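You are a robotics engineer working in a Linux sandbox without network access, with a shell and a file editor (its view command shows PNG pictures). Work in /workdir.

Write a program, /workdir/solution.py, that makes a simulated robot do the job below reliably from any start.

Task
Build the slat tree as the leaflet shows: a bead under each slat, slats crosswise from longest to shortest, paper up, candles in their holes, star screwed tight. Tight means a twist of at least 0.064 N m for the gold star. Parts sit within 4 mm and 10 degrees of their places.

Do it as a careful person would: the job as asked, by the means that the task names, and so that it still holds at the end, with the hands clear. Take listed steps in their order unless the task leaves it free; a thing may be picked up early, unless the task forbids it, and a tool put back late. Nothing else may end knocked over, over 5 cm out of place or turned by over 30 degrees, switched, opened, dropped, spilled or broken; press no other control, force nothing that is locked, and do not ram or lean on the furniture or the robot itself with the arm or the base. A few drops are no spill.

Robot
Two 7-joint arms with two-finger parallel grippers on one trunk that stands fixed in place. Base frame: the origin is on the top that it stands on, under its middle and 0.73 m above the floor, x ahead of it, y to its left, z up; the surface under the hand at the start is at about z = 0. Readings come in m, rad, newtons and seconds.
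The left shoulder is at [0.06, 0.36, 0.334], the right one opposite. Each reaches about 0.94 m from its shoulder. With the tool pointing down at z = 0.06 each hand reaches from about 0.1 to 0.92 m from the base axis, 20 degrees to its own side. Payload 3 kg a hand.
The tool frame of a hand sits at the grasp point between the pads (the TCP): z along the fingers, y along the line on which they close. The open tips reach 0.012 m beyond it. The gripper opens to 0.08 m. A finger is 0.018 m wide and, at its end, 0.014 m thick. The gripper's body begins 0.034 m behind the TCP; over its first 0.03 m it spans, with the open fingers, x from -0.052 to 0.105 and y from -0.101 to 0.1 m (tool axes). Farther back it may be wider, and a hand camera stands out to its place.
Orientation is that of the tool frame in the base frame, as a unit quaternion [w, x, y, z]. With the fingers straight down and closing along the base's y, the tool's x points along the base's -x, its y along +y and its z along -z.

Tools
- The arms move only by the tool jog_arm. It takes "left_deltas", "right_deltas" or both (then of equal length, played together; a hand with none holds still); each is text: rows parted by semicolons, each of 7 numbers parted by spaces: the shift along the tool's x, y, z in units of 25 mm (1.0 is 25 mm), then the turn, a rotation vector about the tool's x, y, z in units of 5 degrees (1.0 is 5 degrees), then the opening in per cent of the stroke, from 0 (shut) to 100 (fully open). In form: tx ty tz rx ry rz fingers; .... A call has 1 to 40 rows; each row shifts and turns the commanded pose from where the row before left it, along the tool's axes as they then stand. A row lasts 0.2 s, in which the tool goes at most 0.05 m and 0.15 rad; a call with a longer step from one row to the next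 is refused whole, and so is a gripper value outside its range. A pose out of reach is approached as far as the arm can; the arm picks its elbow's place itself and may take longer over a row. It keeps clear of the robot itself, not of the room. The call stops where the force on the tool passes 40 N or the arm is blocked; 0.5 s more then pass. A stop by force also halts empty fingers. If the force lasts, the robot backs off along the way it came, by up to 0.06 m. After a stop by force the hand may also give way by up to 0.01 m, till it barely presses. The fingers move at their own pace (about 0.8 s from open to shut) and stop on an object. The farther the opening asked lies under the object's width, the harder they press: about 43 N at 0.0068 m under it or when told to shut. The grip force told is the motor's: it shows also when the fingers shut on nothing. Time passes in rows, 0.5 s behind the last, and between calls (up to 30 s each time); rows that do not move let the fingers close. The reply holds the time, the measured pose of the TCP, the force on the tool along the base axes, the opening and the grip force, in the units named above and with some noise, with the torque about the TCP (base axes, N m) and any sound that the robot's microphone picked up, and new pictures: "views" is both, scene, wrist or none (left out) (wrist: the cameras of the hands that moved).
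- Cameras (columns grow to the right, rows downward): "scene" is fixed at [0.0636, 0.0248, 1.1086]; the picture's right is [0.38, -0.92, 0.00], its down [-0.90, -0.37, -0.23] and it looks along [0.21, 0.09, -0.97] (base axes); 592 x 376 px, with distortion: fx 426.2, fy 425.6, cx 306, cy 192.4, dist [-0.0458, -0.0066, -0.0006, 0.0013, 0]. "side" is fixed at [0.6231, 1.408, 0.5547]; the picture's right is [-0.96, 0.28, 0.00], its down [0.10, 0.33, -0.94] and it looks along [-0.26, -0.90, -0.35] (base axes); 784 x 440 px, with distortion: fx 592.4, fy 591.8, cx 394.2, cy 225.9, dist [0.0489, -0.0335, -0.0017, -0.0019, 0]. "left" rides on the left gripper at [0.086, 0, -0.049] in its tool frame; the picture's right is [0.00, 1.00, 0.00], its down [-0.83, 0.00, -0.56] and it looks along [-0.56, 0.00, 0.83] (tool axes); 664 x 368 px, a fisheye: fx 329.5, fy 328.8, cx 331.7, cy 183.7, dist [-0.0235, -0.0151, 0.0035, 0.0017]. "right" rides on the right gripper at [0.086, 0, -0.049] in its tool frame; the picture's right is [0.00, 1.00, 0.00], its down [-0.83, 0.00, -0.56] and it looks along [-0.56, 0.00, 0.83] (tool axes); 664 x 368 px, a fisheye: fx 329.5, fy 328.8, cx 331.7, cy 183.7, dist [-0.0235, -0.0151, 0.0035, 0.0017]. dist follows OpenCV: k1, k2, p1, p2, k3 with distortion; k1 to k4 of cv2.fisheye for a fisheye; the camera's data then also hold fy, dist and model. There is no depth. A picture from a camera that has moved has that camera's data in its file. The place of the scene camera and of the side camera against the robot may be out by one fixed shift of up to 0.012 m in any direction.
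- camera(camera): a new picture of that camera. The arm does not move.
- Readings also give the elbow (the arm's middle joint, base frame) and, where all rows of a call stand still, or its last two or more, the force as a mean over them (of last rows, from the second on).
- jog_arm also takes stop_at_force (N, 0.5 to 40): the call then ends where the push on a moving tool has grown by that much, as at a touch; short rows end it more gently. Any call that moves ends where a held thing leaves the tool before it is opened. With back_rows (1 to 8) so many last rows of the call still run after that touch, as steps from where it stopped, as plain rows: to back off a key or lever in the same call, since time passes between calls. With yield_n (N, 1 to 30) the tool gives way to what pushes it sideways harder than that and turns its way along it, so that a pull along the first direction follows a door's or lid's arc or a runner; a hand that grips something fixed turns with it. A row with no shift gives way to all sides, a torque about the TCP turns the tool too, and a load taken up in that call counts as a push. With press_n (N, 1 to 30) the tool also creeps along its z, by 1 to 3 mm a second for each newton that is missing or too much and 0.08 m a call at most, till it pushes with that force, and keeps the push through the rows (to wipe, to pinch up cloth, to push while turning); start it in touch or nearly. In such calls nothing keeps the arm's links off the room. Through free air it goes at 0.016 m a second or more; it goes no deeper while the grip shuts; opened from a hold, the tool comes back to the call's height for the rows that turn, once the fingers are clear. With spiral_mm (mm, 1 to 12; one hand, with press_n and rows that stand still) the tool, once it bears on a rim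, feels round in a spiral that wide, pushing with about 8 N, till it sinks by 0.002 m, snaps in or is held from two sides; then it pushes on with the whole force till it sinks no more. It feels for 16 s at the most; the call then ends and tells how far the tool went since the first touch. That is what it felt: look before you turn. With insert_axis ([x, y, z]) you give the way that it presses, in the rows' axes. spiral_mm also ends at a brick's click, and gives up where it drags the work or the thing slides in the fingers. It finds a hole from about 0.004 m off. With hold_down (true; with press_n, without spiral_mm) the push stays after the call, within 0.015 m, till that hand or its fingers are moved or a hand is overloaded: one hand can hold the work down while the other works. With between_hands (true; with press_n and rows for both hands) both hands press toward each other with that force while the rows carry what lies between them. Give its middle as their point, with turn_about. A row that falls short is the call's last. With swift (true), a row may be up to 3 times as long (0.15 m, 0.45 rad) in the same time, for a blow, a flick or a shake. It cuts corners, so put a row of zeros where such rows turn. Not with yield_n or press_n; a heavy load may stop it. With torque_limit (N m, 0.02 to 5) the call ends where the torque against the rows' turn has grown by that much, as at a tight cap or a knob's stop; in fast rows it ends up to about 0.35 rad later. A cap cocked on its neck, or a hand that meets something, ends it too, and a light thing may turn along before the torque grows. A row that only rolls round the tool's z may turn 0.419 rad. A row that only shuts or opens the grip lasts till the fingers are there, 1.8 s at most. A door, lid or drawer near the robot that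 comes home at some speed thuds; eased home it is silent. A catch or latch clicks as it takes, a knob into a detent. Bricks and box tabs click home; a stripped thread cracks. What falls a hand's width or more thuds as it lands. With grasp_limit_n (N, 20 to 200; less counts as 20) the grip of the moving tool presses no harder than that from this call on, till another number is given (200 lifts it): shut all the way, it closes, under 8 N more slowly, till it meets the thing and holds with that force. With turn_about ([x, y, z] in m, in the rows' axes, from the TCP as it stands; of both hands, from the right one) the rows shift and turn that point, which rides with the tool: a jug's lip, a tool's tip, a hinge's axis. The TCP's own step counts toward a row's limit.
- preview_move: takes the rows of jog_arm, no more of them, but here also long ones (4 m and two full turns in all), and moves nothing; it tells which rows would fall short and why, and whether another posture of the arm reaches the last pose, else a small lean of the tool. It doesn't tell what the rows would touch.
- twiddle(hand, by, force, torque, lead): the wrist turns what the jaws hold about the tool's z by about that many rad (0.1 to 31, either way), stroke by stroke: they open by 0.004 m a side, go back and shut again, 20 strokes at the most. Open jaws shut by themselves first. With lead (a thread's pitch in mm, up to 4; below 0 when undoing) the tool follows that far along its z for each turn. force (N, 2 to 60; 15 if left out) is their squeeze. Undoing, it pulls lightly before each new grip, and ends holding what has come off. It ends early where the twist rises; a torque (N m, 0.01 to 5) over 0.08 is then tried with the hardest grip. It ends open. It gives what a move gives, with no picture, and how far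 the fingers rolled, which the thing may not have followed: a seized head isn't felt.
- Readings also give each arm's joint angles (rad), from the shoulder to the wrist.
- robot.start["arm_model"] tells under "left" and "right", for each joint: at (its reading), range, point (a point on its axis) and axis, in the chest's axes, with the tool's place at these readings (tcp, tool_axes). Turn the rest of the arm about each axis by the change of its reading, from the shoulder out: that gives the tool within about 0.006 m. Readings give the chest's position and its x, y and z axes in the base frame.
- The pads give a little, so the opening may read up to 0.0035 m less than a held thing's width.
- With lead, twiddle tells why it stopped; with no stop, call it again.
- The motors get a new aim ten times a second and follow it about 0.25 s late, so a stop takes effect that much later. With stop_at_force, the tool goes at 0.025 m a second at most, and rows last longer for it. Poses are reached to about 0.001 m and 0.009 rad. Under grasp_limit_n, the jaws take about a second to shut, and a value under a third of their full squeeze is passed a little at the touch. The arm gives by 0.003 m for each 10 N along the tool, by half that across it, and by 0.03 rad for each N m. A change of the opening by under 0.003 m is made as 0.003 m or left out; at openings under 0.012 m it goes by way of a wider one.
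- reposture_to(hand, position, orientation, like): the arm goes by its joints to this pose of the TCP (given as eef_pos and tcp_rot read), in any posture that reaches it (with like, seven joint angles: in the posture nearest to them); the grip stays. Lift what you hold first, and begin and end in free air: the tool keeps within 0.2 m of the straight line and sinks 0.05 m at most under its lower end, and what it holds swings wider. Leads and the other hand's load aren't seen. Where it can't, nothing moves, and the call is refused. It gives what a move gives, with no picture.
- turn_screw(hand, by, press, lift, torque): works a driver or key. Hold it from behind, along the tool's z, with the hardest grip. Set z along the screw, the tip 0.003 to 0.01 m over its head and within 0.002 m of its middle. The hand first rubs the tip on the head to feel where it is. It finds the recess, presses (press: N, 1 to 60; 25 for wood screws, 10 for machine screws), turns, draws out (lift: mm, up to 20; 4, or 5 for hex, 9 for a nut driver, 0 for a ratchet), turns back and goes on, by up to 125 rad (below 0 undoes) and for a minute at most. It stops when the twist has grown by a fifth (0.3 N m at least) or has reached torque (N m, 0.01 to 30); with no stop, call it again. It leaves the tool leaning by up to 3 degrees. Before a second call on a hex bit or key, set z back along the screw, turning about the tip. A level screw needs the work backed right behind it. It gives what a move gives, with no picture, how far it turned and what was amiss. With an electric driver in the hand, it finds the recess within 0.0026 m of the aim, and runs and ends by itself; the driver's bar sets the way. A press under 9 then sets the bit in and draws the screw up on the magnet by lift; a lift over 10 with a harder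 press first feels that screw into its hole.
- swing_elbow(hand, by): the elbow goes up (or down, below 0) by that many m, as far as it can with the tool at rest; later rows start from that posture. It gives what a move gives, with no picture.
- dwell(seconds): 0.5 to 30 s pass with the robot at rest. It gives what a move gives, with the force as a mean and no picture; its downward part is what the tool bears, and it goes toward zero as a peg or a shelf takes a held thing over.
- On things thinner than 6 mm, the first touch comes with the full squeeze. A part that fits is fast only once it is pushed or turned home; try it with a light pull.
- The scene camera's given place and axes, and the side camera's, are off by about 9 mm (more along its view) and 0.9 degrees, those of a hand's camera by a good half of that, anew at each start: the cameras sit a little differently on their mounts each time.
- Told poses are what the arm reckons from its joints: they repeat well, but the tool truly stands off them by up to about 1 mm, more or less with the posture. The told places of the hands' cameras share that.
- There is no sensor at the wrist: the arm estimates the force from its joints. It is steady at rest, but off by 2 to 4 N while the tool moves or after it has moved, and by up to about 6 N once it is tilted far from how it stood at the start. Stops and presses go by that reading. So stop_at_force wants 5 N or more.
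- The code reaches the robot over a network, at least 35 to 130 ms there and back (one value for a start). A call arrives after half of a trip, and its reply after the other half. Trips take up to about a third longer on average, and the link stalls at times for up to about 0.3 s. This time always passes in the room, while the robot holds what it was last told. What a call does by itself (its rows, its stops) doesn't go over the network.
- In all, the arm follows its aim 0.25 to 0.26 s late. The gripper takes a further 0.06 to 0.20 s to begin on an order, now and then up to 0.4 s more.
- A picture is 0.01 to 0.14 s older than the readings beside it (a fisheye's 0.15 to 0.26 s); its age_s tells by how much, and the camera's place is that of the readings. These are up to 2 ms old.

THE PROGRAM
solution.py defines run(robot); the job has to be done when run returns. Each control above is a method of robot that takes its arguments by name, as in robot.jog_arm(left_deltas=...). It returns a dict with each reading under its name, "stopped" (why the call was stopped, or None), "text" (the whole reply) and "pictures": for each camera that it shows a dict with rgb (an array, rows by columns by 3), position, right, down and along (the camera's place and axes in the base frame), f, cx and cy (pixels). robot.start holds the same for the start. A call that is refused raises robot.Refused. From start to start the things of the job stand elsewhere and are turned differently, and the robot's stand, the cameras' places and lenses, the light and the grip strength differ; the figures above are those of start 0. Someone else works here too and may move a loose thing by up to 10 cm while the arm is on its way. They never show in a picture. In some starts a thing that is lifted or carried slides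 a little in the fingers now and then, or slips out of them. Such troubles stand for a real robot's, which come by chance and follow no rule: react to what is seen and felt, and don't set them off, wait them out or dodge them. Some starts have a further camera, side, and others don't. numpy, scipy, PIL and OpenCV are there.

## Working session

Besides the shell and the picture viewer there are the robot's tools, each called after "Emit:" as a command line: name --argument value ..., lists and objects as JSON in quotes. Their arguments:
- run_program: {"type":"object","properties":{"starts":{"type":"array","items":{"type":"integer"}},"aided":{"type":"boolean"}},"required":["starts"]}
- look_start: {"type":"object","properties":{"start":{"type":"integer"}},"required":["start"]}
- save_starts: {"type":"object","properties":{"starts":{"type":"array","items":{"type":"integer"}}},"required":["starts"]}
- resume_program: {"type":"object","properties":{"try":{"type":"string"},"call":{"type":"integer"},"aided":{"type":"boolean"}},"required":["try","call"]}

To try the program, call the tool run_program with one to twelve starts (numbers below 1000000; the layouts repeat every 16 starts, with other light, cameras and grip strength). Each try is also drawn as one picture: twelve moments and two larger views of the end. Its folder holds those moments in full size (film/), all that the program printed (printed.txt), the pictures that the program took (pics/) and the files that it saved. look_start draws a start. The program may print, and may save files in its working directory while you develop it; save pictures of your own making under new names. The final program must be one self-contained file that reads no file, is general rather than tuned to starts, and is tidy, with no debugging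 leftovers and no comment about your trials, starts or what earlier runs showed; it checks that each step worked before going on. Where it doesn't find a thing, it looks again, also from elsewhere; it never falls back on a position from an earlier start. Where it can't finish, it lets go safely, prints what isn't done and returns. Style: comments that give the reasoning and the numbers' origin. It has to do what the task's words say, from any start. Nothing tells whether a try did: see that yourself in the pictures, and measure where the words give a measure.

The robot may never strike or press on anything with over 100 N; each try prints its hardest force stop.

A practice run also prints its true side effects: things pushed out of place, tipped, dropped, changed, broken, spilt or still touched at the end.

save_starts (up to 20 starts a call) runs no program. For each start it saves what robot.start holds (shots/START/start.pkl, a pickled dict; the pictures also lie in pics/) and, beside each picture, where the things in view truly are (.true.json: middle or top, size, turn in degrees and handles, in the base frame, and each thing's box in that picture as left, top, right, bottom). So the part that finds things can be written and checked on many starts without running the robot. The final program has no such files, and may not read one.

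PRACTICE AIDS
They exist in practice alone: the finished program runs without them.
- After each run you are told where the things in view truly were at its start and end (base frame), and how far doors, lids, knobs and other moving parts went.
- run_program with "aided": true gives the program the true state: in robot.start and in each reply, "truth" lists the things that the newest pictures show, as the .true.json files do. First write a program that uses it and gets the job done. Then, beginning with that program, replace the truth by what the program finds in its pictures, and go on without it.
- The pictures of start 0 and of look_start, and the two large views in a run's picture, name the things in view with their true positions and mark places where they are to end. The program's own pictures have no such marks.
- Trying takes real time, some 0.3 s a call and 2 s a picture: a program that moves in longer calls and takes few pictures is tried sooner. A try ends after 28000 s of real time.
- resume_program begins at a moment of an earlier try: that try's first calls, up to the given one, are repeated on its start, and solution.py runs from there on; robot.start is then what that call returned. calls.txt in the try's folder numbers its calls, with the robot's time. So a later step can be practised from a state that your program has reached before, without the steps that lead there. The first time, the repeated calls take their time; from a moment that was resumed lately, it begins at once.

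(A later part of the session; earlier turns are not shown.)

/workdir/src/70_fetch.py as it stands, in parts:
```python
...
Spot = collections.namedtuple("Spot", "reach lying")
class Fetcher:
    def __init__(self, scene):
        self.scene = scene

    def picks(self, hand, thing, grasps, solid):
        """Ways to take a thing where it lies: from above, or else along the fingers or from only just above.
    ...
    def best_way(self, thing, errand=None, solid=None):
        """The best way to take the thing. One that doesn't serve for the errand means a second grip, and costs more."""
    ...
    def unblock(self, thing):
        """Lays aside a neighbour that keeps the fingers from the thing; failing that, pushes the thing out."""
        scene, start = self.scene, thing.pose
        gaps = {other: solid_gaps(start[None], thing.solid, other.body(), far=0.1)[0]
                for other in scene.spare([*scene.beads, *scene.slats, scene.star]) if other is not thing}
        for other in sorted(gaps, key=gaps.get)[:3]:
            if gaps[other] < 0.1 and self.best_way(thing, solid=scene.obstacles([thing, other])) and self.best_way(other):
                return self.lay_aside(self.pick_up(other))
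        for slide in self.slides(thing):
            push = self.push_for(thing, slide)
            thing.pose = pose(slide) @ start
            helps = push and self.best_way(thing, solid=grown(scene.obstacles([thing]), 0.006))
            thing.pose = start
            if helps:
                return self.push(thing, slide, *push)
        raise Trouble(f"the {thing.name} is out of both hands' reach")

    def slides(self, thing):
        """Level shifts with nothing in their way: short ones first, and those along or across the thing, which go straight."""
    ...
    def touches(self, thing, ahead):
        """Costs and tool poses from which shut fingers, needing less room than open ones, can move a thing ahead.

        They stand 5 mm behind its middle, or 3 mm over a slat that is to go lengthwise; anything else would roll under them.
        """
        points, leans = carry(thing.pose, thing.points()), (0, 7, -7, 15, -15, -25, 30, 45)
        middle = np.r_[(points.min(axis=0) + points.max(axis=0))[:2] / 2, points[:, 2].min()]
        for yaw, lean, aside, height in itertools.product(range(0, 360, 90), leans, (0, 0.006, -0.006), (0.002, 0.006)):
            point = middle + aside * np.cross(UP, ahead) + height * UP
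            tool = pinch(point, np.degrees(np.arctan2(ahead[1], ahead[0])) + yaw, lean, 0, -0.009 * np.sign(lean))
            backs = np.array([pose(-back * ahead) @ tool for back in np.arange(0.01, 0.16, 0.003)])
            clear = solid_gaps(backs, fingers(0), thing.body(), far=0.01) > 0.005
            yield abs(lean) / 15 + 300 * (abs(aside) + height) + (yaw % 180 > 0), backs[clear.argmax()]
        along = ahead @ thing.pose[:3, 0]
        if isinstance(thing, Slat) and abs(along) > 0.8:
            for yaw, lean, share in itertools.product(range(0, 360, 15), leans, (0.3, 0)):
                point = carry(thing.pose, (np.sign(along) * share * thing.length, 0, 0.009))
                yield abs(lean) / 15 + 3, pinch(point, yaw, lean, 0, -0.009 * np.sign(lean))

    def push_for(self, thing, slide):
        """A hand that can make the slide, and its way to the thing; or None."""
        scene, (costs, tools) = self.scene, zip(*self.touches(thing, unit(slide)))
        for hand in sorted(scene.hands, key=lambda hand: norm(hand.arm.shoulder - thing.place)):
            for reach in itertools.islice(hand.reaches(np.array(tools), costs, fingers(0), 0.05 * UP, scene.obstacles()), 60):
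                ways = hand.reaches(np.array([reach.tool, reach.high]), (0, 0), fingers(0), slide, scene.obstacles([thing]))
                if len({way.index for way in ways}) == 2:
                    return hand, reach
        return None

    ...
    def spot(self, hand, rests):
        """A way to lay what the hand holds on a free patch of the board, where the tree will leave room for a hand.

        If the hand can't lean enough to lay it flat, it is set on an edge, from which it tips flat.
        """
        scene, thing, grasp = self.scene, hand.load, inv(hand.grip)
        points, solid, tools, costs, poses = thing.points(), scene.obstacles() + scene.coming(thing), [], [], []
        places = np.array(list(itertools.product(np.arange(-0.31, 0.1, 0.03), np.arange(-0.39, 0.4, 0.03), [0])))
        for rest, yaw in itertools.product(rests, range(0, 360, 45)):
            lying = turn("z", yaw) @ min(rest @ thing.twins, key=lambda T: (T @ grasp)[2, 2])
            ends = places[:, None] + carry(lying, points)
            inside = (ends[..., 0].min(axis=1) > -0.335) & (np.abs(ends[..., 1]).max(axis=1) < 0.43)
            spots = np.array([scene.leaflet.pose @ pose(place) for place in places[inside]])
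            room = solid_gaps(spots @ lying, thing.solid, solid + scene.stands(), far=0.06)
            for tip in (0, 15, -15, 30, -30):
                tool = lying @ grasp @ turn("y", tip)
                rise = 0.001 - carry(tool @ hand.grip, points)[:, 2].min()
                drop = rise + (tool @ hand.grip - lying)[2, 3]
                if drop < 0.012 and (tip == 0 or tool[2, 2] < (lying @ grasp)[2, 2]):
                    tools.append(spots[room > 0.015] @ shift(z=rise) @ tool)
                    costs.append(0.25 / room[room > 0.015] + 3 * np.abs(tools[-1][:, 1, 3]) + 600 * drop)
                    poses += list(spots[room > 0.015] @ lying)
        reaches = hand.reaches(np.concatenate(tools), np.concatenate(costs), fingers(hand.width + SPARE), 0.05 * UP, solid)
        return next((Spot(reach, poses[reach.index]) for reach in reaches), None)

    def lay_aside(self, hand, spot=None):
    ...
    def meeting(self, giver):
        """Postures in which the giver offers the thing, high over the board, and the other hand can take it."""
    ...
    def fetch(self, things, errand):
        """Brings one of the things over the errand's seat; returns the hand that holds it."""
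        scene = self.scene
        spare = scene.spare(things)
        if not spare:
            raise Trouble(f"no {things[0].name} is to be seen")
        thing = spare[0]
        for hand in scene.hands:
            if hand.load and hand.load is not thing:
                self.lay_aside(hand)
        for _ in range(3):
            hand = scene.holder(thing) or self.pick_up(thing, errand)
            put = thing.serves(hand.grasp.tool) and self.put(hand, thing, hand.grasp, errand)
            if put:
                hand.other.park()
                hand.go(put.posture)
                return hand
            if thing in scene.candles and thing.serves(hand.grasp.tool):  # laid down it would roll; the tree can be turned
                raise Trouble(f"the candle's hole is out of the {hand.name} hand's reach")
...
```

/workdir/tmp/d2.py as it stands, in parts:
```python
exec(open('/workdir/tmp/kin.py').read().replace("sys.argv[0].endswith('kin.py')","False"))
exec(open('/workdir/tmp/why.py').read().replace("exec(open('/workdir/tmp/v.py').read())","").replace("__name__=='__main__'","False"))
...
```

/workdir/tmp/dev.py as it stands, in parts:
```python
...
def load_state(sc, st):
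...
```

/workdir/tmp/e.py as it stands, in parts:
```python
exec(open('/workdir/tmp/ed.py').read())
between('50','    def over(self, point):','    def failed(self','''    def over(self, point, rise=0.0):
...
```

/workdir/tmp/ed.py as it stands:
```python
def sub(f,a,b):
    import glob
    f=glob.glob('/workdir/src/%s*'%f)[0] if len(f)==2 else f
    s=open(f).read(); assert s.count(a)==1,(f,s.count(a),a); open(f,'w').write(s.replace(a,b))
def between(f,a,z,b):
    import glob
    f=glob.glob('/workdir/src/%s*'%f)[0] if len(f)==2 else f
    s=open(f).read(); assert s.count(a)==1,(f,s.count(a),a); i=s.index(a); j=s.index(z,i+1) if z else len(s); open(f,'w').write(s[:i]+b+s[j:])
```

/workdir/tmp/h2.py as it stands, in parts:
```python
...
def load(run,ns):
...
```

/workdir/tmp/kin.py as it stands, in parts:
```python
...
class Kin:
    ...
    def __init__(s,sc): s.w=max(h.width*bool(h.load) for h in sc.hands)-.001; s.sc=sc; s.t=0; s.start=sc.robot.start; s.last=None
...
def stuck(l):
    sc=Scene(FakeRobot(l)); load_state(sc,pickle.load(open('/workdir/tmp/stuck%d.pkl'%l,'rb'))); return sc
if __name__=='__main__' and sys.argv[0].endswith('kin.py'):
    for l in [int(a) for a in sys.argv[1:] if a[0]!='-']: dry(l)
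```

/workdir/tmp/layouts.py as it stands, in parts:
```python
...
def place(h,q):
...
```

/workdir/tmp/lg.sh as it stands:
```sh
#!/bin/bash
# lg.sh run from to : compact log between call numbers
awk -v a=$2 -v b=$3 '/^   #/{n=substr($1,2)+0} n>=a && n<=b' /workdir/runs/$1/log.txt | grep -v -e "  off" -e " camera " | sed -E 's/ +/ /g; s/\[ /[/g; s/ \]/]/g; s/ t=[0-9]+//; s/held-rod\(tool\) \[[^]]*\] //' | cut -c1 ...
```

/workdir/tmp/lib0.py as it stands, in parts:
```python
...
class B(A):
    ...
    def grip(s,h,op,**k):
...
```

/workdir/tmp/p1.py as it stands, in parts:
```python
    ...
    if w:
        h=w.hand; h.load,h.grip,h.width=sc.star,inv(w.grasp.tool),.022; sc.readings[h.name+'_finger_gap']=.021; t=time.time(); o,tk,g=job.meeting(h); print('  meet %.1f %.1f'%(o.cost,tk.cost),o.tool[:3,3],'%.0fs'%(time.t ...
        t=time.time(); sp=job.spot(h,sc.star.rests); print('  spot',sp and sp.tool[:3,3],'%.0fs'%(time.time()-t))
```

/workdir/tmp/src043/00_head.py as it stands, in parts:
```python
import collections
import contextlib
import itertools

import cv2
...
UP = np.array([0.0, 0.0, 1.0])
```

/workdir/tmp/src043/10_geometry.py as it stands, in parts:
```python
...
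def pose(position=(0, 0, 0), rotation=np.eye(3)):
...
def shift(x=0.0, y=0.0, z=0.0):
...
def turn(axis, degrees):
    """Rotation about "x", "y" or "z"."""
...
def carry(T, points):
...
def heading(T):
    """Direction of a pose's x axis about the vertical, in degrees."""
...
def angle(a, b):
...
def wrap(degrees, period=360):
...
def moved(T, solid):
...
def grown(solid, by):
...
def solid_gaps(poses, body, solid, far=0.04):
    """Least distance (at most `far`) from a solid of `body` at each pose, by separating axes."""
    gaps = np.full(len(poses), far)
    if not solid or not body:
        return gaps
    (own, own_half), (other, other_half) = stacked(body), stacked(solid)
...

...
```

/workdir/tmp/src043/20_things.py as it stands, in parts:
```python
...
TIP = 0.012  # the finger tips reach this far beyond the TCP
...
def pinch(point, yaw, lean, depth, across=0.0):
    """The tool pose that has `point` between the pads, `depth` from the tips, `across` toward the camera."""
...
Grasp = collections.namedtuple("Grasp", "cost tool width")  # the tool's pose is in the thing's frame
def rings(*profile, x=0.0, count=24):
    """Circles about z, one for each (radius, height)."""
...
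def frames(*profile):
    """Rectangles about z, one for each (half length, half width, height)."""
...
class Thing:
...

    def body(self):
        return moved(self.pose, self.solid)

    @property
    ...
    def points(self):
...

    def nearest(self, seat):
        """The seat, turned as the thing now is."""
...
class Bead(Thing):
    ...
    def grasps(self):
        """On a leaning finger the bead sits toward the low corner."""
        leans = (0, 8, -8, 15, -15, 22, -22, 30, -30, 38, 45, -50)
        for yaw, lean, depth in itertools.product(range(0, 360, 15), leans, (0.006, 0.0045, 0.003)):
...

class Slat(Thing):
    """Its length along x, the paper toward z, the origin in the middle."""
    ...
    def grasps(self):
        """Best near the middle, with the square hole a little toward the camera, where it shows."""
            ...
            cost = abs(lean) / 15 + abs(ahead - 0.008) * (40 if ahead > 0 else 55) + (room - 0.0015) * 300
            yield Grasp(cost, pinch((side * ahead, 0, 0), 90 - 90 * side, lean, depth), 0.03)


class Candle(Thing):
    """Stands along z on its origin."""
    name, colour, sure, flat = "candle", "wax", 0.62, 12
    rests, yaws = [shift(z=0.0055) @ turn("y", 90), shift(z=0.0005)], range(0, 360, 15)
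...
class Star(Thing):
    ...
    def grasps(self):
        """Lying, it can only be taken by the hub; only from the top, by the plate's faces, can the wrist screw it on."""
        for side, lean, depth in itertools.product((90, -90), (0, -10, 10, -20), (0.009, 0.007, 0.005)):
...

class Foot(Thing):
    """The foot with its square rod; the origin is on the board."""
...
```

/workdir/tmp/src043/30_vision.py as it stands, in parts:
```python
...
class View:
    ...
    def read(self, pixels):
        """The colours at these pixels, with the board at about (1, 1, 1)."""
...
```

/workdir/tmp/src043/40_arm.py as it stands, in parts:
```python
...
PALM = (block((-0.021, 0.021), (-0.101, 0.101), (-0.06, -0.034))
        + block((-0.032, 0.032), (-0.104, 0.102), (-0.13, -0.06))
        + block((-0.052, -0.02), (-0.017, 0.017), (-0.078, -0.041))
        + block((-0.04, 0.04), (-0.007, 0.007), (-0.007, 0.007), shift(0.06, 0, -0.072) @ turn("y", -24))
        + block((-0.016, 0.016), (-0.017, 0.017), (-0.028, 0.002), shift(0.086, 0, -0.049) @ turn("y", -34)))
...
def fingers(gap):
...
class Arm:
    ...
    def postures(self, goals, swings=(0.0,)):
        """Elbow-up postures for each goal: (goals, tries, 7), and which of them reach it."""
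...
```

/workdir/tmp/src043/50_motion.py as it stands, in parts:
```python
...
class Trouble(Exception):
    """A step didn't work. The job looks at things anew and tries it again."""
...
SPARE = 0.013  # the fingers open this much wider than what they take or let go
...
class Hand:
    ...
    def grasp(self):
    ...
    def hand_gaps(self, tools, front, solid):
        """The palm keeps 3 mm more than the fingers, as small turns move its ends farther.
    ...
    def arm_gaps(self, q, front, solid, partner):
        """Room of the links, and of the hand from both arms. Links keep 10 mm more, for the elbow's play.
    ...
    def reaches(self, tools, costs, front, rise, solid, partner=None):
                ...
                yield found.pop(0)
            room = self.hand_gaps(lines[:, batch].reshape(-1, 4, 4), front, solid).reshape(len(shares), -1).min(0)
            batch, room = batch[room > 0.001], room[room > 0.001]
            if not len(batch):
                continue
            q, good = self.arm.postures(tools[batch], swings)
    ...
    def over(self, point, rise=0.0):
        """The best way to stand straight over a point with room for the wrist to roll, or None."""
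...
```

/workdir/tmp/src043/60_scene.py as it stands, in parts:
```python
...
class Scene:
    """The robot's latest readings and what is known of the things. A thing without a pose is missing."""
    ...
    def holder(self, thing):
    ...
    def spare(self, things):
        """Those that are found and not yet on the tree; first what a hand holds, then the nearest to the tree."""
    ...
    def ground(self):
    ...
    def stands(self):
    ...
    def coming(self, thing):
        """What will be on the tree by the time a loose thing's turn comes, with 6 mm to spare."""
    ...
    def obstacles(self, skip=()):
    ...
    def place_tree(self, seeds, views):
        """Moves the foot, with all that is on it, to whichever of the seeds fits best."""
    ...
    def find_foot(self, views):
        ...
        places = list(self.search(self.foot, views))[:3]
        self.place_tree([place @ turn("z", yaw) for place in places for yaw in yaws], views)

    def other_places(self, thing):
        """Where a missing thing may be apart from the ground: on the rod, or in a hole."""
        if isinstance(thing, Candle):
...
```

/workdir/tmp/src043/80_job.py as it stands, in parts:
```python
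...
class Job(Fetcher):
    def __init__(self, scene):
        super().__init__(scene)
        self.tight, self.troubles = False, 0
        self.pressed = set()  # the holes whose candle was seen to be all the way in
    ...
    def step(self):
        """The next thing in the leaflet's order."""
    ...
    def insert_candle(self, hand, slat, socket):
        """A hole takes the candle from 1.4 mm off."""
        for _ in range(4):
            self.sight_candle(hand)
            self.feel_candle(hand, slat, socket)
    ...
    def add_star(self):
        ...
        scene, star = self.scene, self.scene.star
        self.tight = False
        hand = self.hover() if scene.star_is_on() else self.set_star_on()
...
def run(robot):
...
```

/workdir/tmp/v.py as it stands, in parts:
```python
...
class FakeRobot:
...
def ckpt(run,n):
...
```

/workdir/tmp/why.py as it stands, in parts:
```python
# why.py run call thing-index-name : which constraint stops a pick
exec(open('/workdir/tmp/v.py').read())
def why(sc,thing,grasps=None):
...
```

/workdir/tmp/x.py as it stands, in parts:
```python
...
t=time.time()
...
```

View /workdir/tmp/a.png

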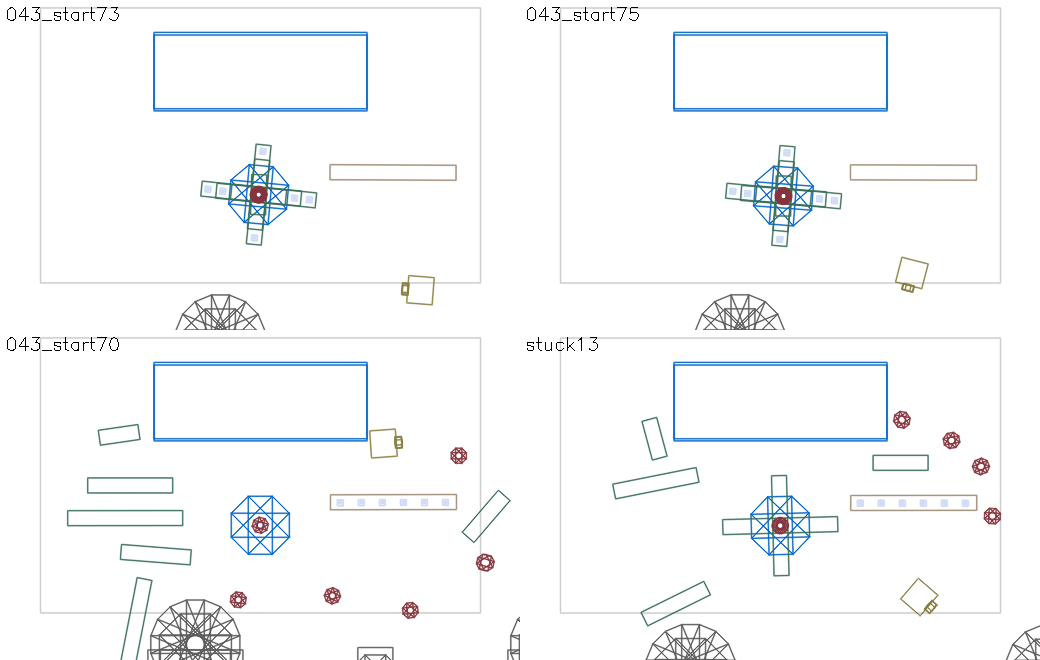

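```bash
cd /workdir && cat > tmp/t5.py <<'E'
exec(open('/workdir/tmp/layouts.py').read())
def table(sc,t):
    solid=sc.obstacles([t]); T=pose(t.place)
    for lean in (0,15,22,30,38,45,50,55,-15,-22,-26,-30,-34,-38):
        best=None
        for depth in (.006,.003,.001):
          for across in (-.004,0,.004):
            tools=np.array([T@pinch((0,0,0),yaw,lean,depth,across) for yaw in range(0,360,5)]); f=fingers(.043)
            g=np.array([solid_gaps(tools,f,sc.ground())+.01,solid_gaps(tools,PALM,sc.ground())-.003,solid_gaps(tools,PALM,solid)-.003,solid_gaps(tools,f,solid),solid_gaps(tools,PALM+f,sc.stands(),far=.055)-.013])
            g[0]=np.where(g[0]>.0105,g[0],-.1)
            i=g.min(0).argmax()
            if best is None or g[:,i].min()>best[0]: best=(g[:,i].min(),depth,across,i*5,g[:,i]*1000)
        print(lean,*best[1:])
sc=ckpt('043_start70',173); table(sc,sc.spare(sc.beads)[0])
sc=Scene(FakeRobot(13)); load_state(sc,pickle.load(open('/workdir/tmp/stuck13.pkl','rb'))); print(sc.spare(sc.beads)[0].place-sc.leaflet.place); table(sc,sc.spare(sc.beads)[0])
E
python tmp/t5.py; grep -e "way bead" -e "==" -e STEP runs/043_start61/log.txt | head -30 | cut -c1-100
```

```text
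0 0.006 -0.004 105 [ 10.73  37.     7.93  40.   -25.76]
15 0.003 0 270 [ 11.51  37.     4.01  40.   -29.7 ]
22 0.001 0.004 265 [ 10.94  31.04   0.26  40.   -24.68]
30 0.001 0 265 [ 11.36  22.84  -3.63  40.   -21.65]
38 0.001 -0.004 265 [ 12.86  15.23  -7.11  40.   -17.95]
45 0.001 -0.004 265 [ 12.48   6.63  -9.42  40.   -14.11]
50 0.001 -0.004 315 [12.29  0.59 -2.79 39.58 -6.04]
55 0.001 -0.004 325 [12.1  -5.55 -5.44 40.    0.49]
-15 0.001 -0.004 135 [ 12.45  25.3   -3.61  40.   -11.12]
-22 0.001 -0.004 135 [10.98 11.56 -3.62 40.   -3.24]
-26 0.001 0 135 [11.93  5.39 -3.63 40.   -2.16]
-30 0.001 0 130 [11.4  -2.29  6.12 40.    0.85]
-34 0.001 0.004 135 [13.14 -7.68 -3.64 40.    4.43]
-38 0.001 0.004 135 [ 12.89 -15.03  -3.64  40.     9.67]
[ 0.04 -0.24  0.01]
0 0.001 -0.004 35 [ 15.47  37.   -14.61 -13.13  42.  ]
15 0.001 0.004 285 [12.18 37.   -1.52 16.01 42.  ]
22 0.001 0.004 290 [10.72 30.83  0.82 13.07 42.  ]
30 0.001 -0.004 290 [13.14 24.62  3.83  6.73 42.  ]
38 0.001 -0.004 295 [12.64 15.02  5.9   5.07 42.  ]
45 0.001 -0.004 290 [12.26  6.42  6.27  8.47 42.  ]
50 0.001 -0.004 300 [12.04  0.26  4.45  4.26 42.  ]
55 0.001 -0.004 305 [11.84 -5.89 -3.26  2.76 42.  ]
-15 0.001 -0.004 90 [12.17 24.87 -6.1  23.52 42.  ]
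-22 0.001 -0.004 90 [10.7  11.13  1.78 23.52 42.  ]
-26 0.001 0 90 [11.65  4.97  2.87 21.27 42.  ]
-30 0.001 0.004 110 [13.14 -0.66 -0.13  6.73 42.  ]
-34 0.001 0.004 120 [12.89 -8.05 -4.3   2.34 42.  ]
-38 0.001 0.004 130 [ 12.65 -15.38 -11.58  -1.24  42.  ]
STEP 0 0 call 60 t=134 real 394 cpu 48
     way bead 0.9s right cost 3.2 grasp 0.0 lean 0 yaw 101
STEP 1 0 call 80 t=168 real 446 cpu 50
STEP 2 0 call 101 t=202 real 496 cpu 51
     way bead 1.2s left cost 3.1 grasp 0.0 lean 0 yaw -29
STEP 3 0 call 120 t=229 real 539 cpu 53
STEP 4 0 call 139 t=257 real 583 cpu 55
     way bead 3.4s right cost 9.7 grasp 3.7 lean 38 yaw -78
STEP 5 0 call 160 t=292 real 634 cpu 58
STEP 6 0 call 180 t=326 real 687 cpu 62
     way bead 2.4s right cost 2.9 grasp 0.0 lean 0 yaw -5
STEP 7 0 call 200 t=362 real 745 cpu 63
STEP 8 0 call 219 t=389 real 787 cpu 66
     way bead 1.3s right cost 3.1 grasp 0.0 lean 0 yaw 15
STEP 9 0 call 238 t=420 real 840 cpu 67
STEP 10 0 call 257 t=450 real 895 cpu 69
     way bead 1.0s left cost 4.2 grasp 0.0 lean 0 yaw -143
STEP 11 0 call 279 t=490 real 969 cpu 71
STEP 12 0 call 298 t=521 real 1025 cpu 73
STEP 12 1 call 325 t=564 real 1159 cpu 75
STEP 12 2 call 351 t=602 real 1291 cpu 79
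STEP 12 3 call 377 t=646 real 1423 cpu 87
STEP 12 4 call 406 t=689 real 1540 cpu 91
STEP 12 5 call 433 t=733 real 1662 cpu 95
STEP 12 6 call 457 t=766 real 1766 cpu 98
  == lay_aside
  == hand_over
```

```bash
cd /workdir && cat > tmp/e1.py <<'E'
exec(open('/workdir/tmp/ed.py').read())
sub('00',"import contextlib\n","import contextlib\nimport copy\n")
sub('20','''    def body(self):
        return moved(self.pose, self.solid)
''','''    def at(self, T):
        """A stand-in that lies at this pose."""
        other = copy.copy(self)
        other.pose = T
        return other

    def body(self):
        return moved(self.pose, self.solid)
''')
sub('20','''    def nearest(self, seat):''','''    def tops(self, ahead):
        """Points on its top by which a finger can drag it ahead without its rolling or swerving."""
        return []

    def nearest(self, seat):''')
between('20','''        leans = (0, 8, -8, 15, -15, 22, -22, 30''','''class Slat(Thing)''','''        leans = (0, 8, -8, 15, -15, 22, -22, 26, -26, 30, -30, 38, 45, -50)
        for yaw, lean, depth in itertools.product(np.arange(0, 360, 7.5), leans, (0.006, 0.0045, 0.003)):
            across = 0.002 if lean == 0 else -0.004 * lean / 45
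            cost = abs(lean) / 15 + (0.006 - depth) * 400 + 3 * (yaw % 15 > 0)
            yield Grasp(cost, pinch((0, 0, 0), yaw, lean, depth, across), 0.03)

    def tops(self, ahead):
        return self.place + rings((0.005, 0.0075), count=8) if abs(self.pose[2, 2]) > 0.99 else []


''')
sub('20','''pinch((side * ahead, 0, 0), 90 - 90 * side, lean, depth), 0.03)
''','''pinch((side * ahead, 0, 0), 90 - 90 * side, lean, depth), 0.03)

    def tops(self, ahead):
        along = ahead @ self.pose[:3, 0]
        return [carry(self.pose, (np.sign(along) * share * self.length, 0, 0.006)) for share in (0.3, 0) if abs(along) > 0.8]
''')
between('20','''        """Lying, it can only be taken by the hub;''','''class Foot(Thing)''','''        """Only from the top, by the plate's faces, can the wrist screw it on.

        Lying, it is taken by the hub, with the camera out of the way of the hand that takes over. With the camera
        on the other side, or from end to end, it can only be laid down elsewhere.
        """
        faces = [turn("z", yaw) @ turn("x", -90) for yaw in (0, 180)]
        for face, side, inward, depth in itertools.product(faces, (-1, 1), (0, 10, -10, -20, -30), (0.009, 0.007, 0.005)):
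            tool = shift(z=0.0005 - 0.0002 * max(inward, 0)) @ face @ pinch((0, 0, 0), 90 * side, -side * inward, depth)
            yield Grasp(max(inward / 3, -inward / 10) + (0.009 - depth) * 300 + 12 * (side > 0), tool, 0.022)
        yield from self.handles
        for face, yaw, lean, depth in itertools.product(faces, (0, 180), (0, 15, -15, 30), (0.007, 0.005, 0.003)):
            tool = shift(z=0.0308) @ face @ pinch((0, 0, 0), yaw, lean, depth)
            yield Grasp(12 + abs(lean) / 10 + (0.007 - depth) * 300, tool, 0.0615)


''')
sub('60','''        self.place_tree([place @ turn("z", yaw) for place in places for yaw in yaws], views)
''','''        self.place_tree([place @ turn("z", yaw) for place in places for yaw in yaws], views)
        if not self.stack[1:]:
            self.foot.pose = pose(self.foot.place) @ turn("z", wrap(heading(self.foot.pose), 90))
''')
sub('70','''    def __init__(self, scene):
        self.scene = scene
''','''    def __init__(self, scene):
        self.scene = scene
        self.troubles = 0  # how often in a row the present step has gone wrong
''')
sub('80',"self.tight, self.troubles = False, 0","self.tight = False")
between('70','''        for slide in self.slides(thing):
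            push''','''        raise Trouble(f"the {thing.name} is out of both''','''        for slide in self.slides(thing):
            push = self.push_for(thing, slide)
            if push and self.best_way(thing.at(pose(slide) @ start), solid=grown(scene.obstacles([thing]), 0.006)):
                return self.push(thing, slide, *push)
''')
sub('70',"They stand 5 mm behind its middle, or 3 mm over a slat that is to go lengthwise; anything else would roll under them.","They stand 5 mm behind its middle, or 3 mm over its top.")
between('70','''        along = ahead @ thing.pose[:3, 0]''','''    def push_for''','''        for point, yaw, lean in itertools.product(thing.tops(ahead), range(0, 360, 15), (*leans, -34, 56)):
            yield abs(lean) / 15 + 3, pinch(point + 0.003 * UP, yaw, lean, 0, -0.009 * np.sign(lean))

''')
sub('70','''        return next((Spot(reach, poses[reach.index]) for reach in reaches), None)
''','''        spots = [Spot(reach, poses[reach.index]) for reach in itertools.islice(reaches, 40)]
        ways = ((spot, self.best_way(thing.at(spot.lying), solid=solid)) for spot in spots)
        return next((spot for spot, way in ways if way and way.grasp.cost < 8), spots[0] if spots else None)
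''')
sub('70','''"""A way to lay what the hand holds on a free patch of the board, where the tree will leave room for a hand.''','''"""A way to lay what the hand holds on a free patch of the board, from where it can be taken by a usual grip.''')
sub('70','''        thing = spare[0]
''','''        thing = spare[0 if scene.holder(spare[0]) else self.troubles % len(spare)]
''')
sub('70','''        for _ in range(3):
            hand = scene.holder(thing) or''','''        for _ in range(4):
            hand = scene.holder(thing) or''')
E
python tmp/e1.py; grep -n "STEP 12 6" runs/043_start73/log.txt runs/043_start75/log.txt | cut -c1-80; cat > tmp/d3.py <<'E'
# d3.py run.start/call | stuckN ... : dry run one step from a recorded state
exec(open('/workdir/tmp/kin.py').read().replace("sys.argv[0].endswith('kin.py')","False"))
VERB=True
for a in sys.argv[1:]:
    sc=stuck(int(a[5:])) if a.startswith('stuck') else ckpt(a.split('/')[0].replace('.','_start'),int(a.split('/')[1]))
    sc.readings=dict(sc.readings); sc.robot=Kin(sc); job=Job(sc); job.pressed=set(sc.lit); t0=time.time(); print(a)
    try: job.step()
    except Trouble as e: print('  TROUBLE',e)
    print('  %.0fs'%(time.time()-t0))
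E
cat tmp/kinx.py; export OMP_NUM_THREADS=1; (timeout 550 python tmp/d3.py 043.73/646 043.75/572 > tmp/o1.txt 2>&1 &  timeout 550 python tmp/d3.py 043.70/173 stuck13 > tmp/o2.txt 2>&1; wait); cat tmp/o1.txt tmp/o2.txt
```

```text
runs/043_start73/log.txt:930:STEP 12 6 call 576 t=1101 real 2478 cpu 234
runs/043_start73/log.txt:949:STEP 12 6 call 589 t=1120 real 2535 cpu 235
runs/043_start73/log.txt:981:STEP 12 6 call 617 t=1176 real 2596 cpu 243
runs/043_start73/log.txt:1014:STEP 12 6 call 646 t=1232 real 2658 cpu 252
runs/043_start73/log.txt:1047:STEP 12 6 call 675 t=1288 real 2719 cpu 260
runs/043_start73/log.txt:1080:STEP 12 6 call 704 t=1344 real 2779 cpu 268
runs/043_start73/log.txt:1113:STEP 12 6 call 733 t=1402 real 2842 cpu 277
runs/043_start75/log.txt:828:STEP 12 6 call 501 t=972 real 2124 cpu 184
runs/043_start75/log.txt:848:STEP 12 6 call 515 t=1000 real 2184 cpu 185
runs/043_start75/log.txt:876:STEP 12 6 call 543 t=1057 real 2244 cpu 192
runs/043_start75/log.txt:905:STEP 12 6 call 572 t=1117 real 2309 cpu 200
runs/043_start75/log.txt:934:STEP 12 6 call 601 t=1176 real 2373 cpu 208
runs/043_start75/log.txt:963:STEP 12 6 call 630 t=1234 real 2437 cpu 216
runs/043_start75/log.txt:992:STEP 12 6 call 659 t=1291 real 2499 cpu 223
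Job.tree_hangs=lambda s,h:True
Scene.find_foot=lambda *a:None
Scene.place_tree=lambda *a:None
def find_star(s,views):
    s.scene.star.pose=pose(carry(s.scene.foot.pose,(0,0,s.star_height()-.003)))@turn('z',heading(s.scene.star.pose))
Job.find_star=find_star
def turn_home(s,h): h.spin(25,s.scene.star.place,rate=2,press_n=1); return True
Job.turn_home=turn_home
Job.tipped=lambda s,slat,socket,view:slat.pose@turn('y',np.sign(socket[0])*2)
def _press(g,s,h,slat,socket,seated): g(s,h,slat,socket,seated); return 0
wrapm(Job,'press_candle',_press)
def _feel(g,s,h,slat,socket): a,b=h.grip,slat.pose; g(s,h,slat,socket); h.grip,slat.pose=a,b; h.follow()
wrapm(Job,'feel_candle',_feel)
wrapm(Job,'swivel',lambda g,s,by:(say('  == swivel %.0f at %d'%(by,len(s.scene.lit))),g(s,by))[1])
043.73/646
  take star r lean 3 cost 13.5
  TROUBLE there is no room to lay the star down
  18s
043.75/572
  take star r lean 1 cost 13.2
  TROUBLE there is no room to lay the star down
  5s
043.70/173
  TROUBLE the bead is out of both hands' reach
  415s
stuck13
  TROUBLE the bead is out of both hands' reach
  39s
```

```bash
cd /workdir && cat > tmp/e1.py <<'E'
exec(open('/workdir/tmp/ed.py').read())
sub('70','''        points, solid, tools, costs, poses = thing.points(), scene.obstacles() + scene.coming(thing), [], [], []
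''','''        points = np.r_[thing.points(), carry(grasp, frames((0.009, hand.width / 2 + 0.021, TIP + 0.001)))]  # with the finger tips
        solid, tools, costs, poses = scene.obstacles() + scene.coming(thing), [], [], []
''')
E
python tmp/e1.py; cat > tmp/d2.py <<'E'
exec(open('/workdir/tmp/kin.py').read().replace("sys.argv[0].endswith('kin.py')","False"))
exec(open('/workdir/tmp/why.py').read().replace("exec(open('/workdir/tmp/v.py').read())","").replace("__name__=='__main__'","False"))
a=sys.argv[1]
sc=stuck(int(a[5:])) if a.startswith('stuck') else ckpt(a.split('/')[0].replace('.','_start'),int(a.split('/')[1]))
sc.readings=dict(sc.readings); sc.robot=Kin(sc); job=Job(sc)
t=sc.spare([t for t in sc.everything if t.name.startswith(sys.argv[2])])[0]; start=t.pose; why(sc,t); print(t.pose[:3,2],len(t.tops(UP)))
for slide in itertools.islice(job.slides(t),int(sys.argv[3])):
    t0=time.time(); p=job.push_for(t,slide); t1=time.time(); w=job.best_way(t.at(pose(slide)@start),solid=grown(sc.obstacles([t]),.006))
    print(slide*1000,p and (p[0].name,round(p[1].cost,1)),w and round(w.cost,1),'%.1f %.1f'%(t1-t0,time.time()-t1),flush=True)
E
export OMP_NUM_THREADS=1; (timeout 250 python tmp/d2.py 043.70/173 bead 10 > tmp/o1.txt 2>&1 &  timeout 250 python tmp/d2.py stuck13 bead 10 > tmp/o2.txt 2>&1; wait); cat tmp/o1.txt tmp/o2.txt
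```

```text
bead [160.3  274.25  16.52] h-97 foot [309.46 230.26   9.6 ] leaflet [478.97 229.95   8.98]
  hand gap -3.2 stand lean 30
  hand gap -4.1 stand lean 30
   left no IK
   right hand -3.2 arm 13.8 foot1 29.5 lean 30 [ 0.96  0.78  0.47  1.98  0.69  0.17 -1.65]
   right hand -3.2 arm 19.5 foot1 29.5 lean 30 [ 0.73  0.88  0.63  2.03 -0.01  0.1  -1.12]
[-0.  0.  1.] 8
[36.51 16.34  0.  ] None None 16.5 19.0
[-16.34  36.51   0.  ] None None 14.9 13.2
[-36.51 -16.34   0.  ] None None 9.1 18.5
[ 16.34 -36.51   0.  ] None 14.0 13.4 9.0
[63.89 28.59  0.  ] None None 11.7 13.4
[-63.89 -28.59   0.  ] None None 11.7 20.6
[ 28.59 -63.89   0.  ] None 12.7 9.8 1.4
[100.41  44.93   0.  ] None None 9.5 14.3
[-100.41  -44.93    0.  ] None 20.2 12.4 19.6
bead [570.13 -61.58  15.27] h-10 foot [358.07 181.21   9.  ] leaflet [528.28 181.21   8.99]
  hand gap -11.3 leaflet0 lean 14
  hand gap -11.4 leaflet0 lean 22
[0.13 0.07 0.99] 0
[ 18.12 -35.66   0.  ] None 17.0 1.2 1.7
[-35.66 -18.12   0.  ] None 16.2 1.3 1.3
[ 31.7  -62.41   0.  ] None 13.7 0.4 0.5
[ 49.82 -98.07   0.  ] None 12.9 0.4 1.1
[ 33.52 -21.83   0.  ] None 17.0 1.5 3.3
[39.94 -2.14  0.  ] ('right', np.float64(12.0)) None 2.4 4.2
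[-39.94   2.14   0.  ] None None 1.0 3.8
[-21.83 -33.52   0.  ] None 14.2 0.6 0.6
[ -2.14 -39.94   0.  ] None 13.8 0.4 0.5
[ 58.66 -38.2    0.  ] None None 0.5 3.7
```

```bash
cd /workdir && cat > tmp/t5.py <<'E'
exec(open('/workdir/tmp/layouts.py').read())
sc=ckpt('043_start70',173); t=sc.spare(sc.beads)[0]; solid=sc.obstacles(); f=fingers(0)
for lean in (-25,-30,-32,-34,-36,45,50,53,56,60):
    O=[(p,yaw) for p in t.tops(UP) for yaw in range(0,360,5)]
    tools=np.array([pinch(p+.003*UP,yaw,lean,0,-.009*np.sign(lean)) for p,yaw in O]); t0=time.time()
    g=np.array([solid_gaps(tools,PALM,sc.ground())-.003,solid_gaps(tools,PALM,solid)-.003,solid_gaps(tools,f,solid)+.01,solid_gaps(tools,PALM+f,sc.stands(),far=.055)-.013])
    i=g.min(0).argmax(); t1=time.time()
    q,good=sc.hands[1].arm.postures(tools[i:i+1],(0,.7,-.7,1.4,-1.4))
    print(lean,O[i][1],(O[i][0]-t.place)*1000,g[:,i]*1000,good, sc.hands[1].arm_gaps(q[0],f,solid,sc.hands[0].rest)*1000,'%.2f'%(t1-t0))
E
python tmp/t5.py
```

```text
-25 135 [ 3.54 -3.54  7.5 ] [22.51 -3.62 13.   -6.1 ] [[ True  True  True  True  True]] [ 8.24 21.29 -5.48 21.29 -8.99] 0.96
-30 135 [ 0.  -5.   7.5] [13.58 -0.09 13.   -1.01] [[ True  True  True  True  True]] [12.9  14.67  2.75 14.67 -3.15] 0.60
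-32 130 [ 3.54 -3.54  7.5 ] [10.    5.69 13.    1.22] [[ True  True  True  True  True]] [15.54 16.93  6.13 16.93 -2.29] 0.49
-34 130 [ 3.54 -3.54  7.5 ] [ 6.43  5.68 13.    3.93] [[ True  True  True  True  True]] [15.12 15.12  9.55 15.12 -1.3 ] 0.48
-36 130 [ 3.54 -3.54  7.5 ] [ 2.88  5.68 13.    6.67] [[ True  True  True  True  True]] [13.75 13.75 10.93 13.75 -0.31] 0.62
45 265 [ 3.54 -3.54  7.5 ] [ 21.38   2.44  13.   -10.34] [[False False False False False]] [-29.58 -34.86 -29.31 -35.48 -29.13] 0.39
50 315 [ 3.54 -3.54  7.5 ] [15.57 -3.5  13.   -3.49] [[ True  True  True  True  True]] [2.67 2.67 2.67 2.67 2.67] 0.28
53 320 [ 0.  -5.   7.5] [11.99  0.6  13.   -0.7 ] [[ True  True  True  True  True]] [-5.45 -5.45 -5.45 -5.45 -5.45] 0.48
56 320 [-3.54 -3.54  7.5 ] [ 8.42  0.92 13.    1.75] [[ True  True  True  True  True]] [-3.6 -3.6 -3.6 -3.6 -3.6] 0.25
60 325 [-5.   0.   7.5] [ 3.69  1.95 13.    4.59] [[ True  True  True  True  True]] [-17.61 -17.43 -19.67 -17.43 -20.01] 0.24
```

```bash
cd /workdir && cat > tmp/e1.py <<'E'
exec(open('/workdir/tmp/ed.py').read())
sub('70','''itertools.product(thing.tops(ahead), range(0, 360, 15), (*leans, -34, 56)):
            yield abs(lean) / 15 + 3, pinch(''','''itertools.product(thing.tops(ahead), range(0, 360, 5), (0, 15, -15, 30, -25, 45, -34, 56)):
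            yield abs(lean) / 15 + 3 + 3 * (yaw % 15 > 0), pinch(''')
sub('70','''        points, leans = carry(thing.pose, thing.points()), (0, 7, -7, 15, -15, -25, 30, 45)
''','''        points, leans = carry(thing.pose, thing.points()), (0, 7, -7, 15, -15, -25, 30, 45)
''')
sub('50','''            room = self.hand_gaps(lines[:, batch].reshape(-1, 4, 4), front, solid).reshape(len(shares), -1).min(0)
            batch, room = batch[room > 0.001], room[room > 0.001]
            if not len(batch):
''','''            room = np.ones(len(batch))
            for line in lines:
                room = np.minimum(room, self.hand_gaps(line[batch], front, solid))
                batch, room = batch[room > 0.001], room[room > 0.001]
            if not len(batch):
''')
sub('10',"    if not solid or not body:\n        return gaps","    if not (solid and body and len(poses)):\n        return gaps")
sub('70','''            push = self.push_for(thing, slide)
            if push and self.best_way(thing.at(pose(slide) @ start), solid=grown(scene.obstacles([thing]), 0.006)):
                return self.push(thing, slide, *push)
''','''            helps = self.best_way(thing.at(pose(slide) @ start), solid=grown(scene.obstacles([thing]), 0.006))
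            push = helps and self.push_for(thing, slide)
            if push:
                return self.push(thing, slide, *push)
''')
E
python tmp/e1.py; export OMP_NUM_THREADS=1; (timeout 550 python tmp/d3.py 043.73/646 043.75/572 043.73/576 043.75/501 > tmp/o1.txt 2>&1 &  timeout 550 python tmp/d3.py 043.70/173 > tmp/o2.txt 2>&1; wait); cat tmp/o1.txt tmp/o2.txt; tmp/lg.sh 043_start73 576 590;  tmp/lg.sh 043_start75 501 516
```

```text
043.73/646
  take star r lean 3 cost 13.5
Traceback (most recent call last):
  File "/workdir/tmp/d3.py", line 7, in <module>
    try: job.step()
         ~~~~~~~~^^
  File "<string>", line 1762, in step
  File "<string>", line 2069, in add_star
  File "<string>", line 2004, in set_star_on
  File "<string>", line 1712, in fetch
  File "<string>", line 1639, in spot
ValueError: need at least one array to concatenate
043.70/173
  == push bead 
   HIT jog right [-1.58 21.48 40.  ] [0.14 0.24 0.03]
  take bead r lean 26 cost 2.9
  == laid bead [-279.92 -240.07   15.02]
  take 230 mm slat l lean 15 cost 1.0
  115s
 tree 1 0.84/0.21 [358.8 284. 9.5] h-31.2 tilt 0.08 
 fit candle True 0.95/0.78 [321.9 222.4 115.1] h-120.9 ERR [15.7 27.4 52.6] tilt 0/1
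STEP 12 6 call 576 real 2478 cpu 234
 == swivel -30.540306992958577
 #577 jog_ r [321. 219.6 182.1] F [2.5 0. -0.6] Tz 0.19 gap 73.8 
 #578 repo r [321.2 219.9 310.3] F [1.7 1.6 -0.3] Tz 0.09 gap 73.8 
 #579 repo r [359.1 284.2 304.2] F [0.5 0.5 0.7] Tz 0.13 gap 73.8 
 #580 jog_ r [358.9 284.1 304.7] F [0. -1.8 2.1] Tz 0.08 gap 73.8 
 tree 1 0.86/0.14 [359.3 283.9 8.8] h-31.3 tilt 0.05 
 #583 jog_ r [358.6 283.9 208.3] F [0.6 -0.5 3.6] Tz 0.12 gap 73.8 
 #584 jog_ r [358.4 283.6 208.4] F [0.2 -1.3 3.4] Tz 0.15 gap 29.6 
 #585 jog_ r [359.5 283.3 208.6] F [0.9 0. 1.5] Tz -0.16 gap 29.6 
 #586 jog_ r [359.6 283.2 208.5] F [1.1 0.3 1.7] Tz 0.04 gap 42.8 
 #587 jog_ r [358.9 283.8 268.6] F [1.1 -1.2 -0.9] Tz 0.13 gap 42.8 stop_=20 
 placed 0.77/0.24 0.43/0.23 0.77/0.24 [360.9 284.4 8.8] h-5.8 true ['-6', '-6']
STEP 12 6 call 589 real 2535 cpu 235
 way star 0.0s None
 == unblock
 way star 0.0s None
 way star 0.0s None
 way star 0.0s None
 way star 0.0s None
 TROUBLE the star is out of both hands' reach
 #590 repo r [399.9 -329.5 540.2] F [1.7 1.2 4.4] Tz 0.12 gap 42.8 
 tree 1 0.89/0.28 [359.6 276.5 10.] h-30.8 tilt 0.07 
 fit candle True 0.93/0.60 [395.5 339. 115.] h59.8 ERR [-15.5 -23.8 53.5] tilt 0/1
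STEP 12 6 call 501 real 2124 cpu 184
 == swivel -31.33383493258704
 #502 repo l [78.2 701.8 400.4] F [0.9 -2. -1.1] Tz -0.10 gap 23.9 
 #503 repo l [-239.5 740.7 420.5] F [0.4 -1.9 0.5] Tz -0.04 gap 23.9 
 #504 jog_ r [399.7 -330. 539.9] F [0.8 1.1 -0.3] Tz -0.18 gap 73.6 
 #505 repo r [359.6 276.7 304.9] F [0.3 1.2 -0.1] Tz -0.07 gap 73.6 
 #506 jog_ r [359.1 276.8 305.4] F [-0.8 -0.1 -0.6] Tz 0.00 gap 73.6 
 tree 1 0.86/0.15 [357.7 274.4 9.4] h-31.1 tilt 0.06 
 #509 jog_ r [357.7 274. 209.3] F [-1.2 -0.7 1.] Tz -0.06 gap 73.6 
 #510 jog_ r [358.1 274.2 209.4] F [0.4 1.2 1.2] Tz -0.05 gap 29.7 
 #511 jog_ r [358. 273.6 209.1] F [0.5 0.3 0.9] Tz -0.36 gap 29.7 
 #512 jog_ r [358. 273.6 209.] F [0.4 0.9 0.9] Tz -0.13 gap 42.6 
 #513 jog_ r [358.1 274.4 269.] F [0.7 -0.1 -2.3] Tz -0.17 gap 42.6 stop_=20 
 placed 0.81/0.23 0.42/0.24 0.81/0.23 [356.8 272.1 9.4] h-5.2 true ['-5', '-5']
STEP 12 6 call 515 real 2184 cpu 185
 way star 0.0s None
 == unblock
 TROUBLE the star is out of both hands' reach
 #516 repo r [400. -330.6 540.3] F [-0.1 2.1 0.] Tz -0.17 gap 42.6 
```

```bash
cd /workdir && cat > tmp/e1.py <<'E'
exec(open('/workdir/tmp/ed.py').read())
sub('70','''                    tools.append(spots[room > 0.015] @ shift(z=rise) @ tool)
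                    costs.append(0.25 / room[room > 0.015] + 3 * np.abs(tools[-1][:, 1, 3]) + 600 * drop)
                    poses += list(spots[room > 0.015] @ lying)
        reaches = hand.reaches(np.concatenate(tools), np.concatenate(costs), fingers(hand.width + SPARE), 0.05 * UP, solid)
''','''                    tools += list(spots @ shift(z=rise) @ tool)
                    costs += list(0.25 / room + 3 * np.abs(spots[:, 1, 3]) + 600 * drop)
                    poses += list(spots @ lying)
        reaches = hand.reaches(np.reshape(tools, (-1, 4, 4)), costs, fingers(hand.width + SPARE), 0.05 * UP, solid)
''')
sub('70','''solid + scene.stands(), far=0.06)
''','''solid + scene.stands(), far=0.06)
            spots, room = spots[room > 0.015], room[room > 0.015]
''')
E
python tmp/e1.py; export OMP_NUM_THREADS=1; (timeout 550 python tmp/d3.py 043.73/646 043.73/589 > tmp/o1.txt 2>&1 &  timeout 550 python tmp/d3.py 043.75/572 043.75/515 > tmp/o2.txt 2>&1; wait); cat tmp/o1.txt tmp/o2.txt
```

```text
043.73/646
  take star r lean 3 cost 13.5
  == laid star [-219.4  -270.48   12.28]
  take star r lean 7 cost 0.0
  == hand_over star
  take star l lean 45 cost 0.0
  take star l lean 0 cost 0.0
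  31s
043.73/589
  take star r lean 4 cost 13.5
  == laid star [-219.4  -270.48   12.28]
  take star r lean 7 cost 0.0
  == hand_over star
  take star l lean 45 cost 0.0
  take star l lean 0 cost 0.0
  32s
043.75/572
  take star r lean 1 cost 13.2
  == laid star [ -10.35 -299.99   12.3 ]
  take star r lean 17 cost 3.3
  == laid star [ -40.35 -299.96   12.3 ]
  take star r lean 7 cost 0.0
  == hand_over star
  take star l lean 45 cost 0.0
  take star l lean 0 cost 0.0
  38s
043.75/515
  take star r lean 10 cost 14.2
  == laid star [-220.31 -269.74   12.28]
  take star r lean 7 cost 0.0
  == hand_over star
  take star l lean 45 cost 0.0
  take star l lean 0 cost 0.0
  32s
```

```bash
cd /workdir && cat > tmp/t5.py <<'E'
exec(open('/workdir/tmp/layouts.py').read())
sc=ckpt('043_start75',515); sc.readings=dict(sc.readings); job=Job(sc)
for h in sc.hands: place(h,h.rest)
G=list(sc.star.grasps())
for g in G[:15]:
  out=[]
  for h in sc.hands:
    h.load,h.grip,h.width=sc.star,inv(g.tool),g.width; sc.readings[h.name+'_finger_gap']=.021; t0=time.time(); m=job.meeting(h); h.load=None; out.append(m and round(m[0],1))
  print('%.1f'%g.cost,'%.0f'%(angle(g.tool[:3,2],UP)-90),*out,flush=True)
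E
OMP_NUM_THREADS=1 timeout 500 python tmp/t5.py
```

```text
0.0 0 3.6 4.0
0.6 0 3.3 3.7
1.2 0 3.1 3.5
3.3 10 None None
3.9 10 None None
4.5 10 None None
1.0 -10 3.0 3.1
1.6 -10 3.0 3.1
2.2 -10 2.9 3.0
2.0 -20 3.0 3.2
2.6 -20 3.0 3.2
3.2 -20 3.0 3.2
3.0 -30 3.1 3.0
3.6 -30 3.0 3.0
4.2 -30 3.0 3.0
```

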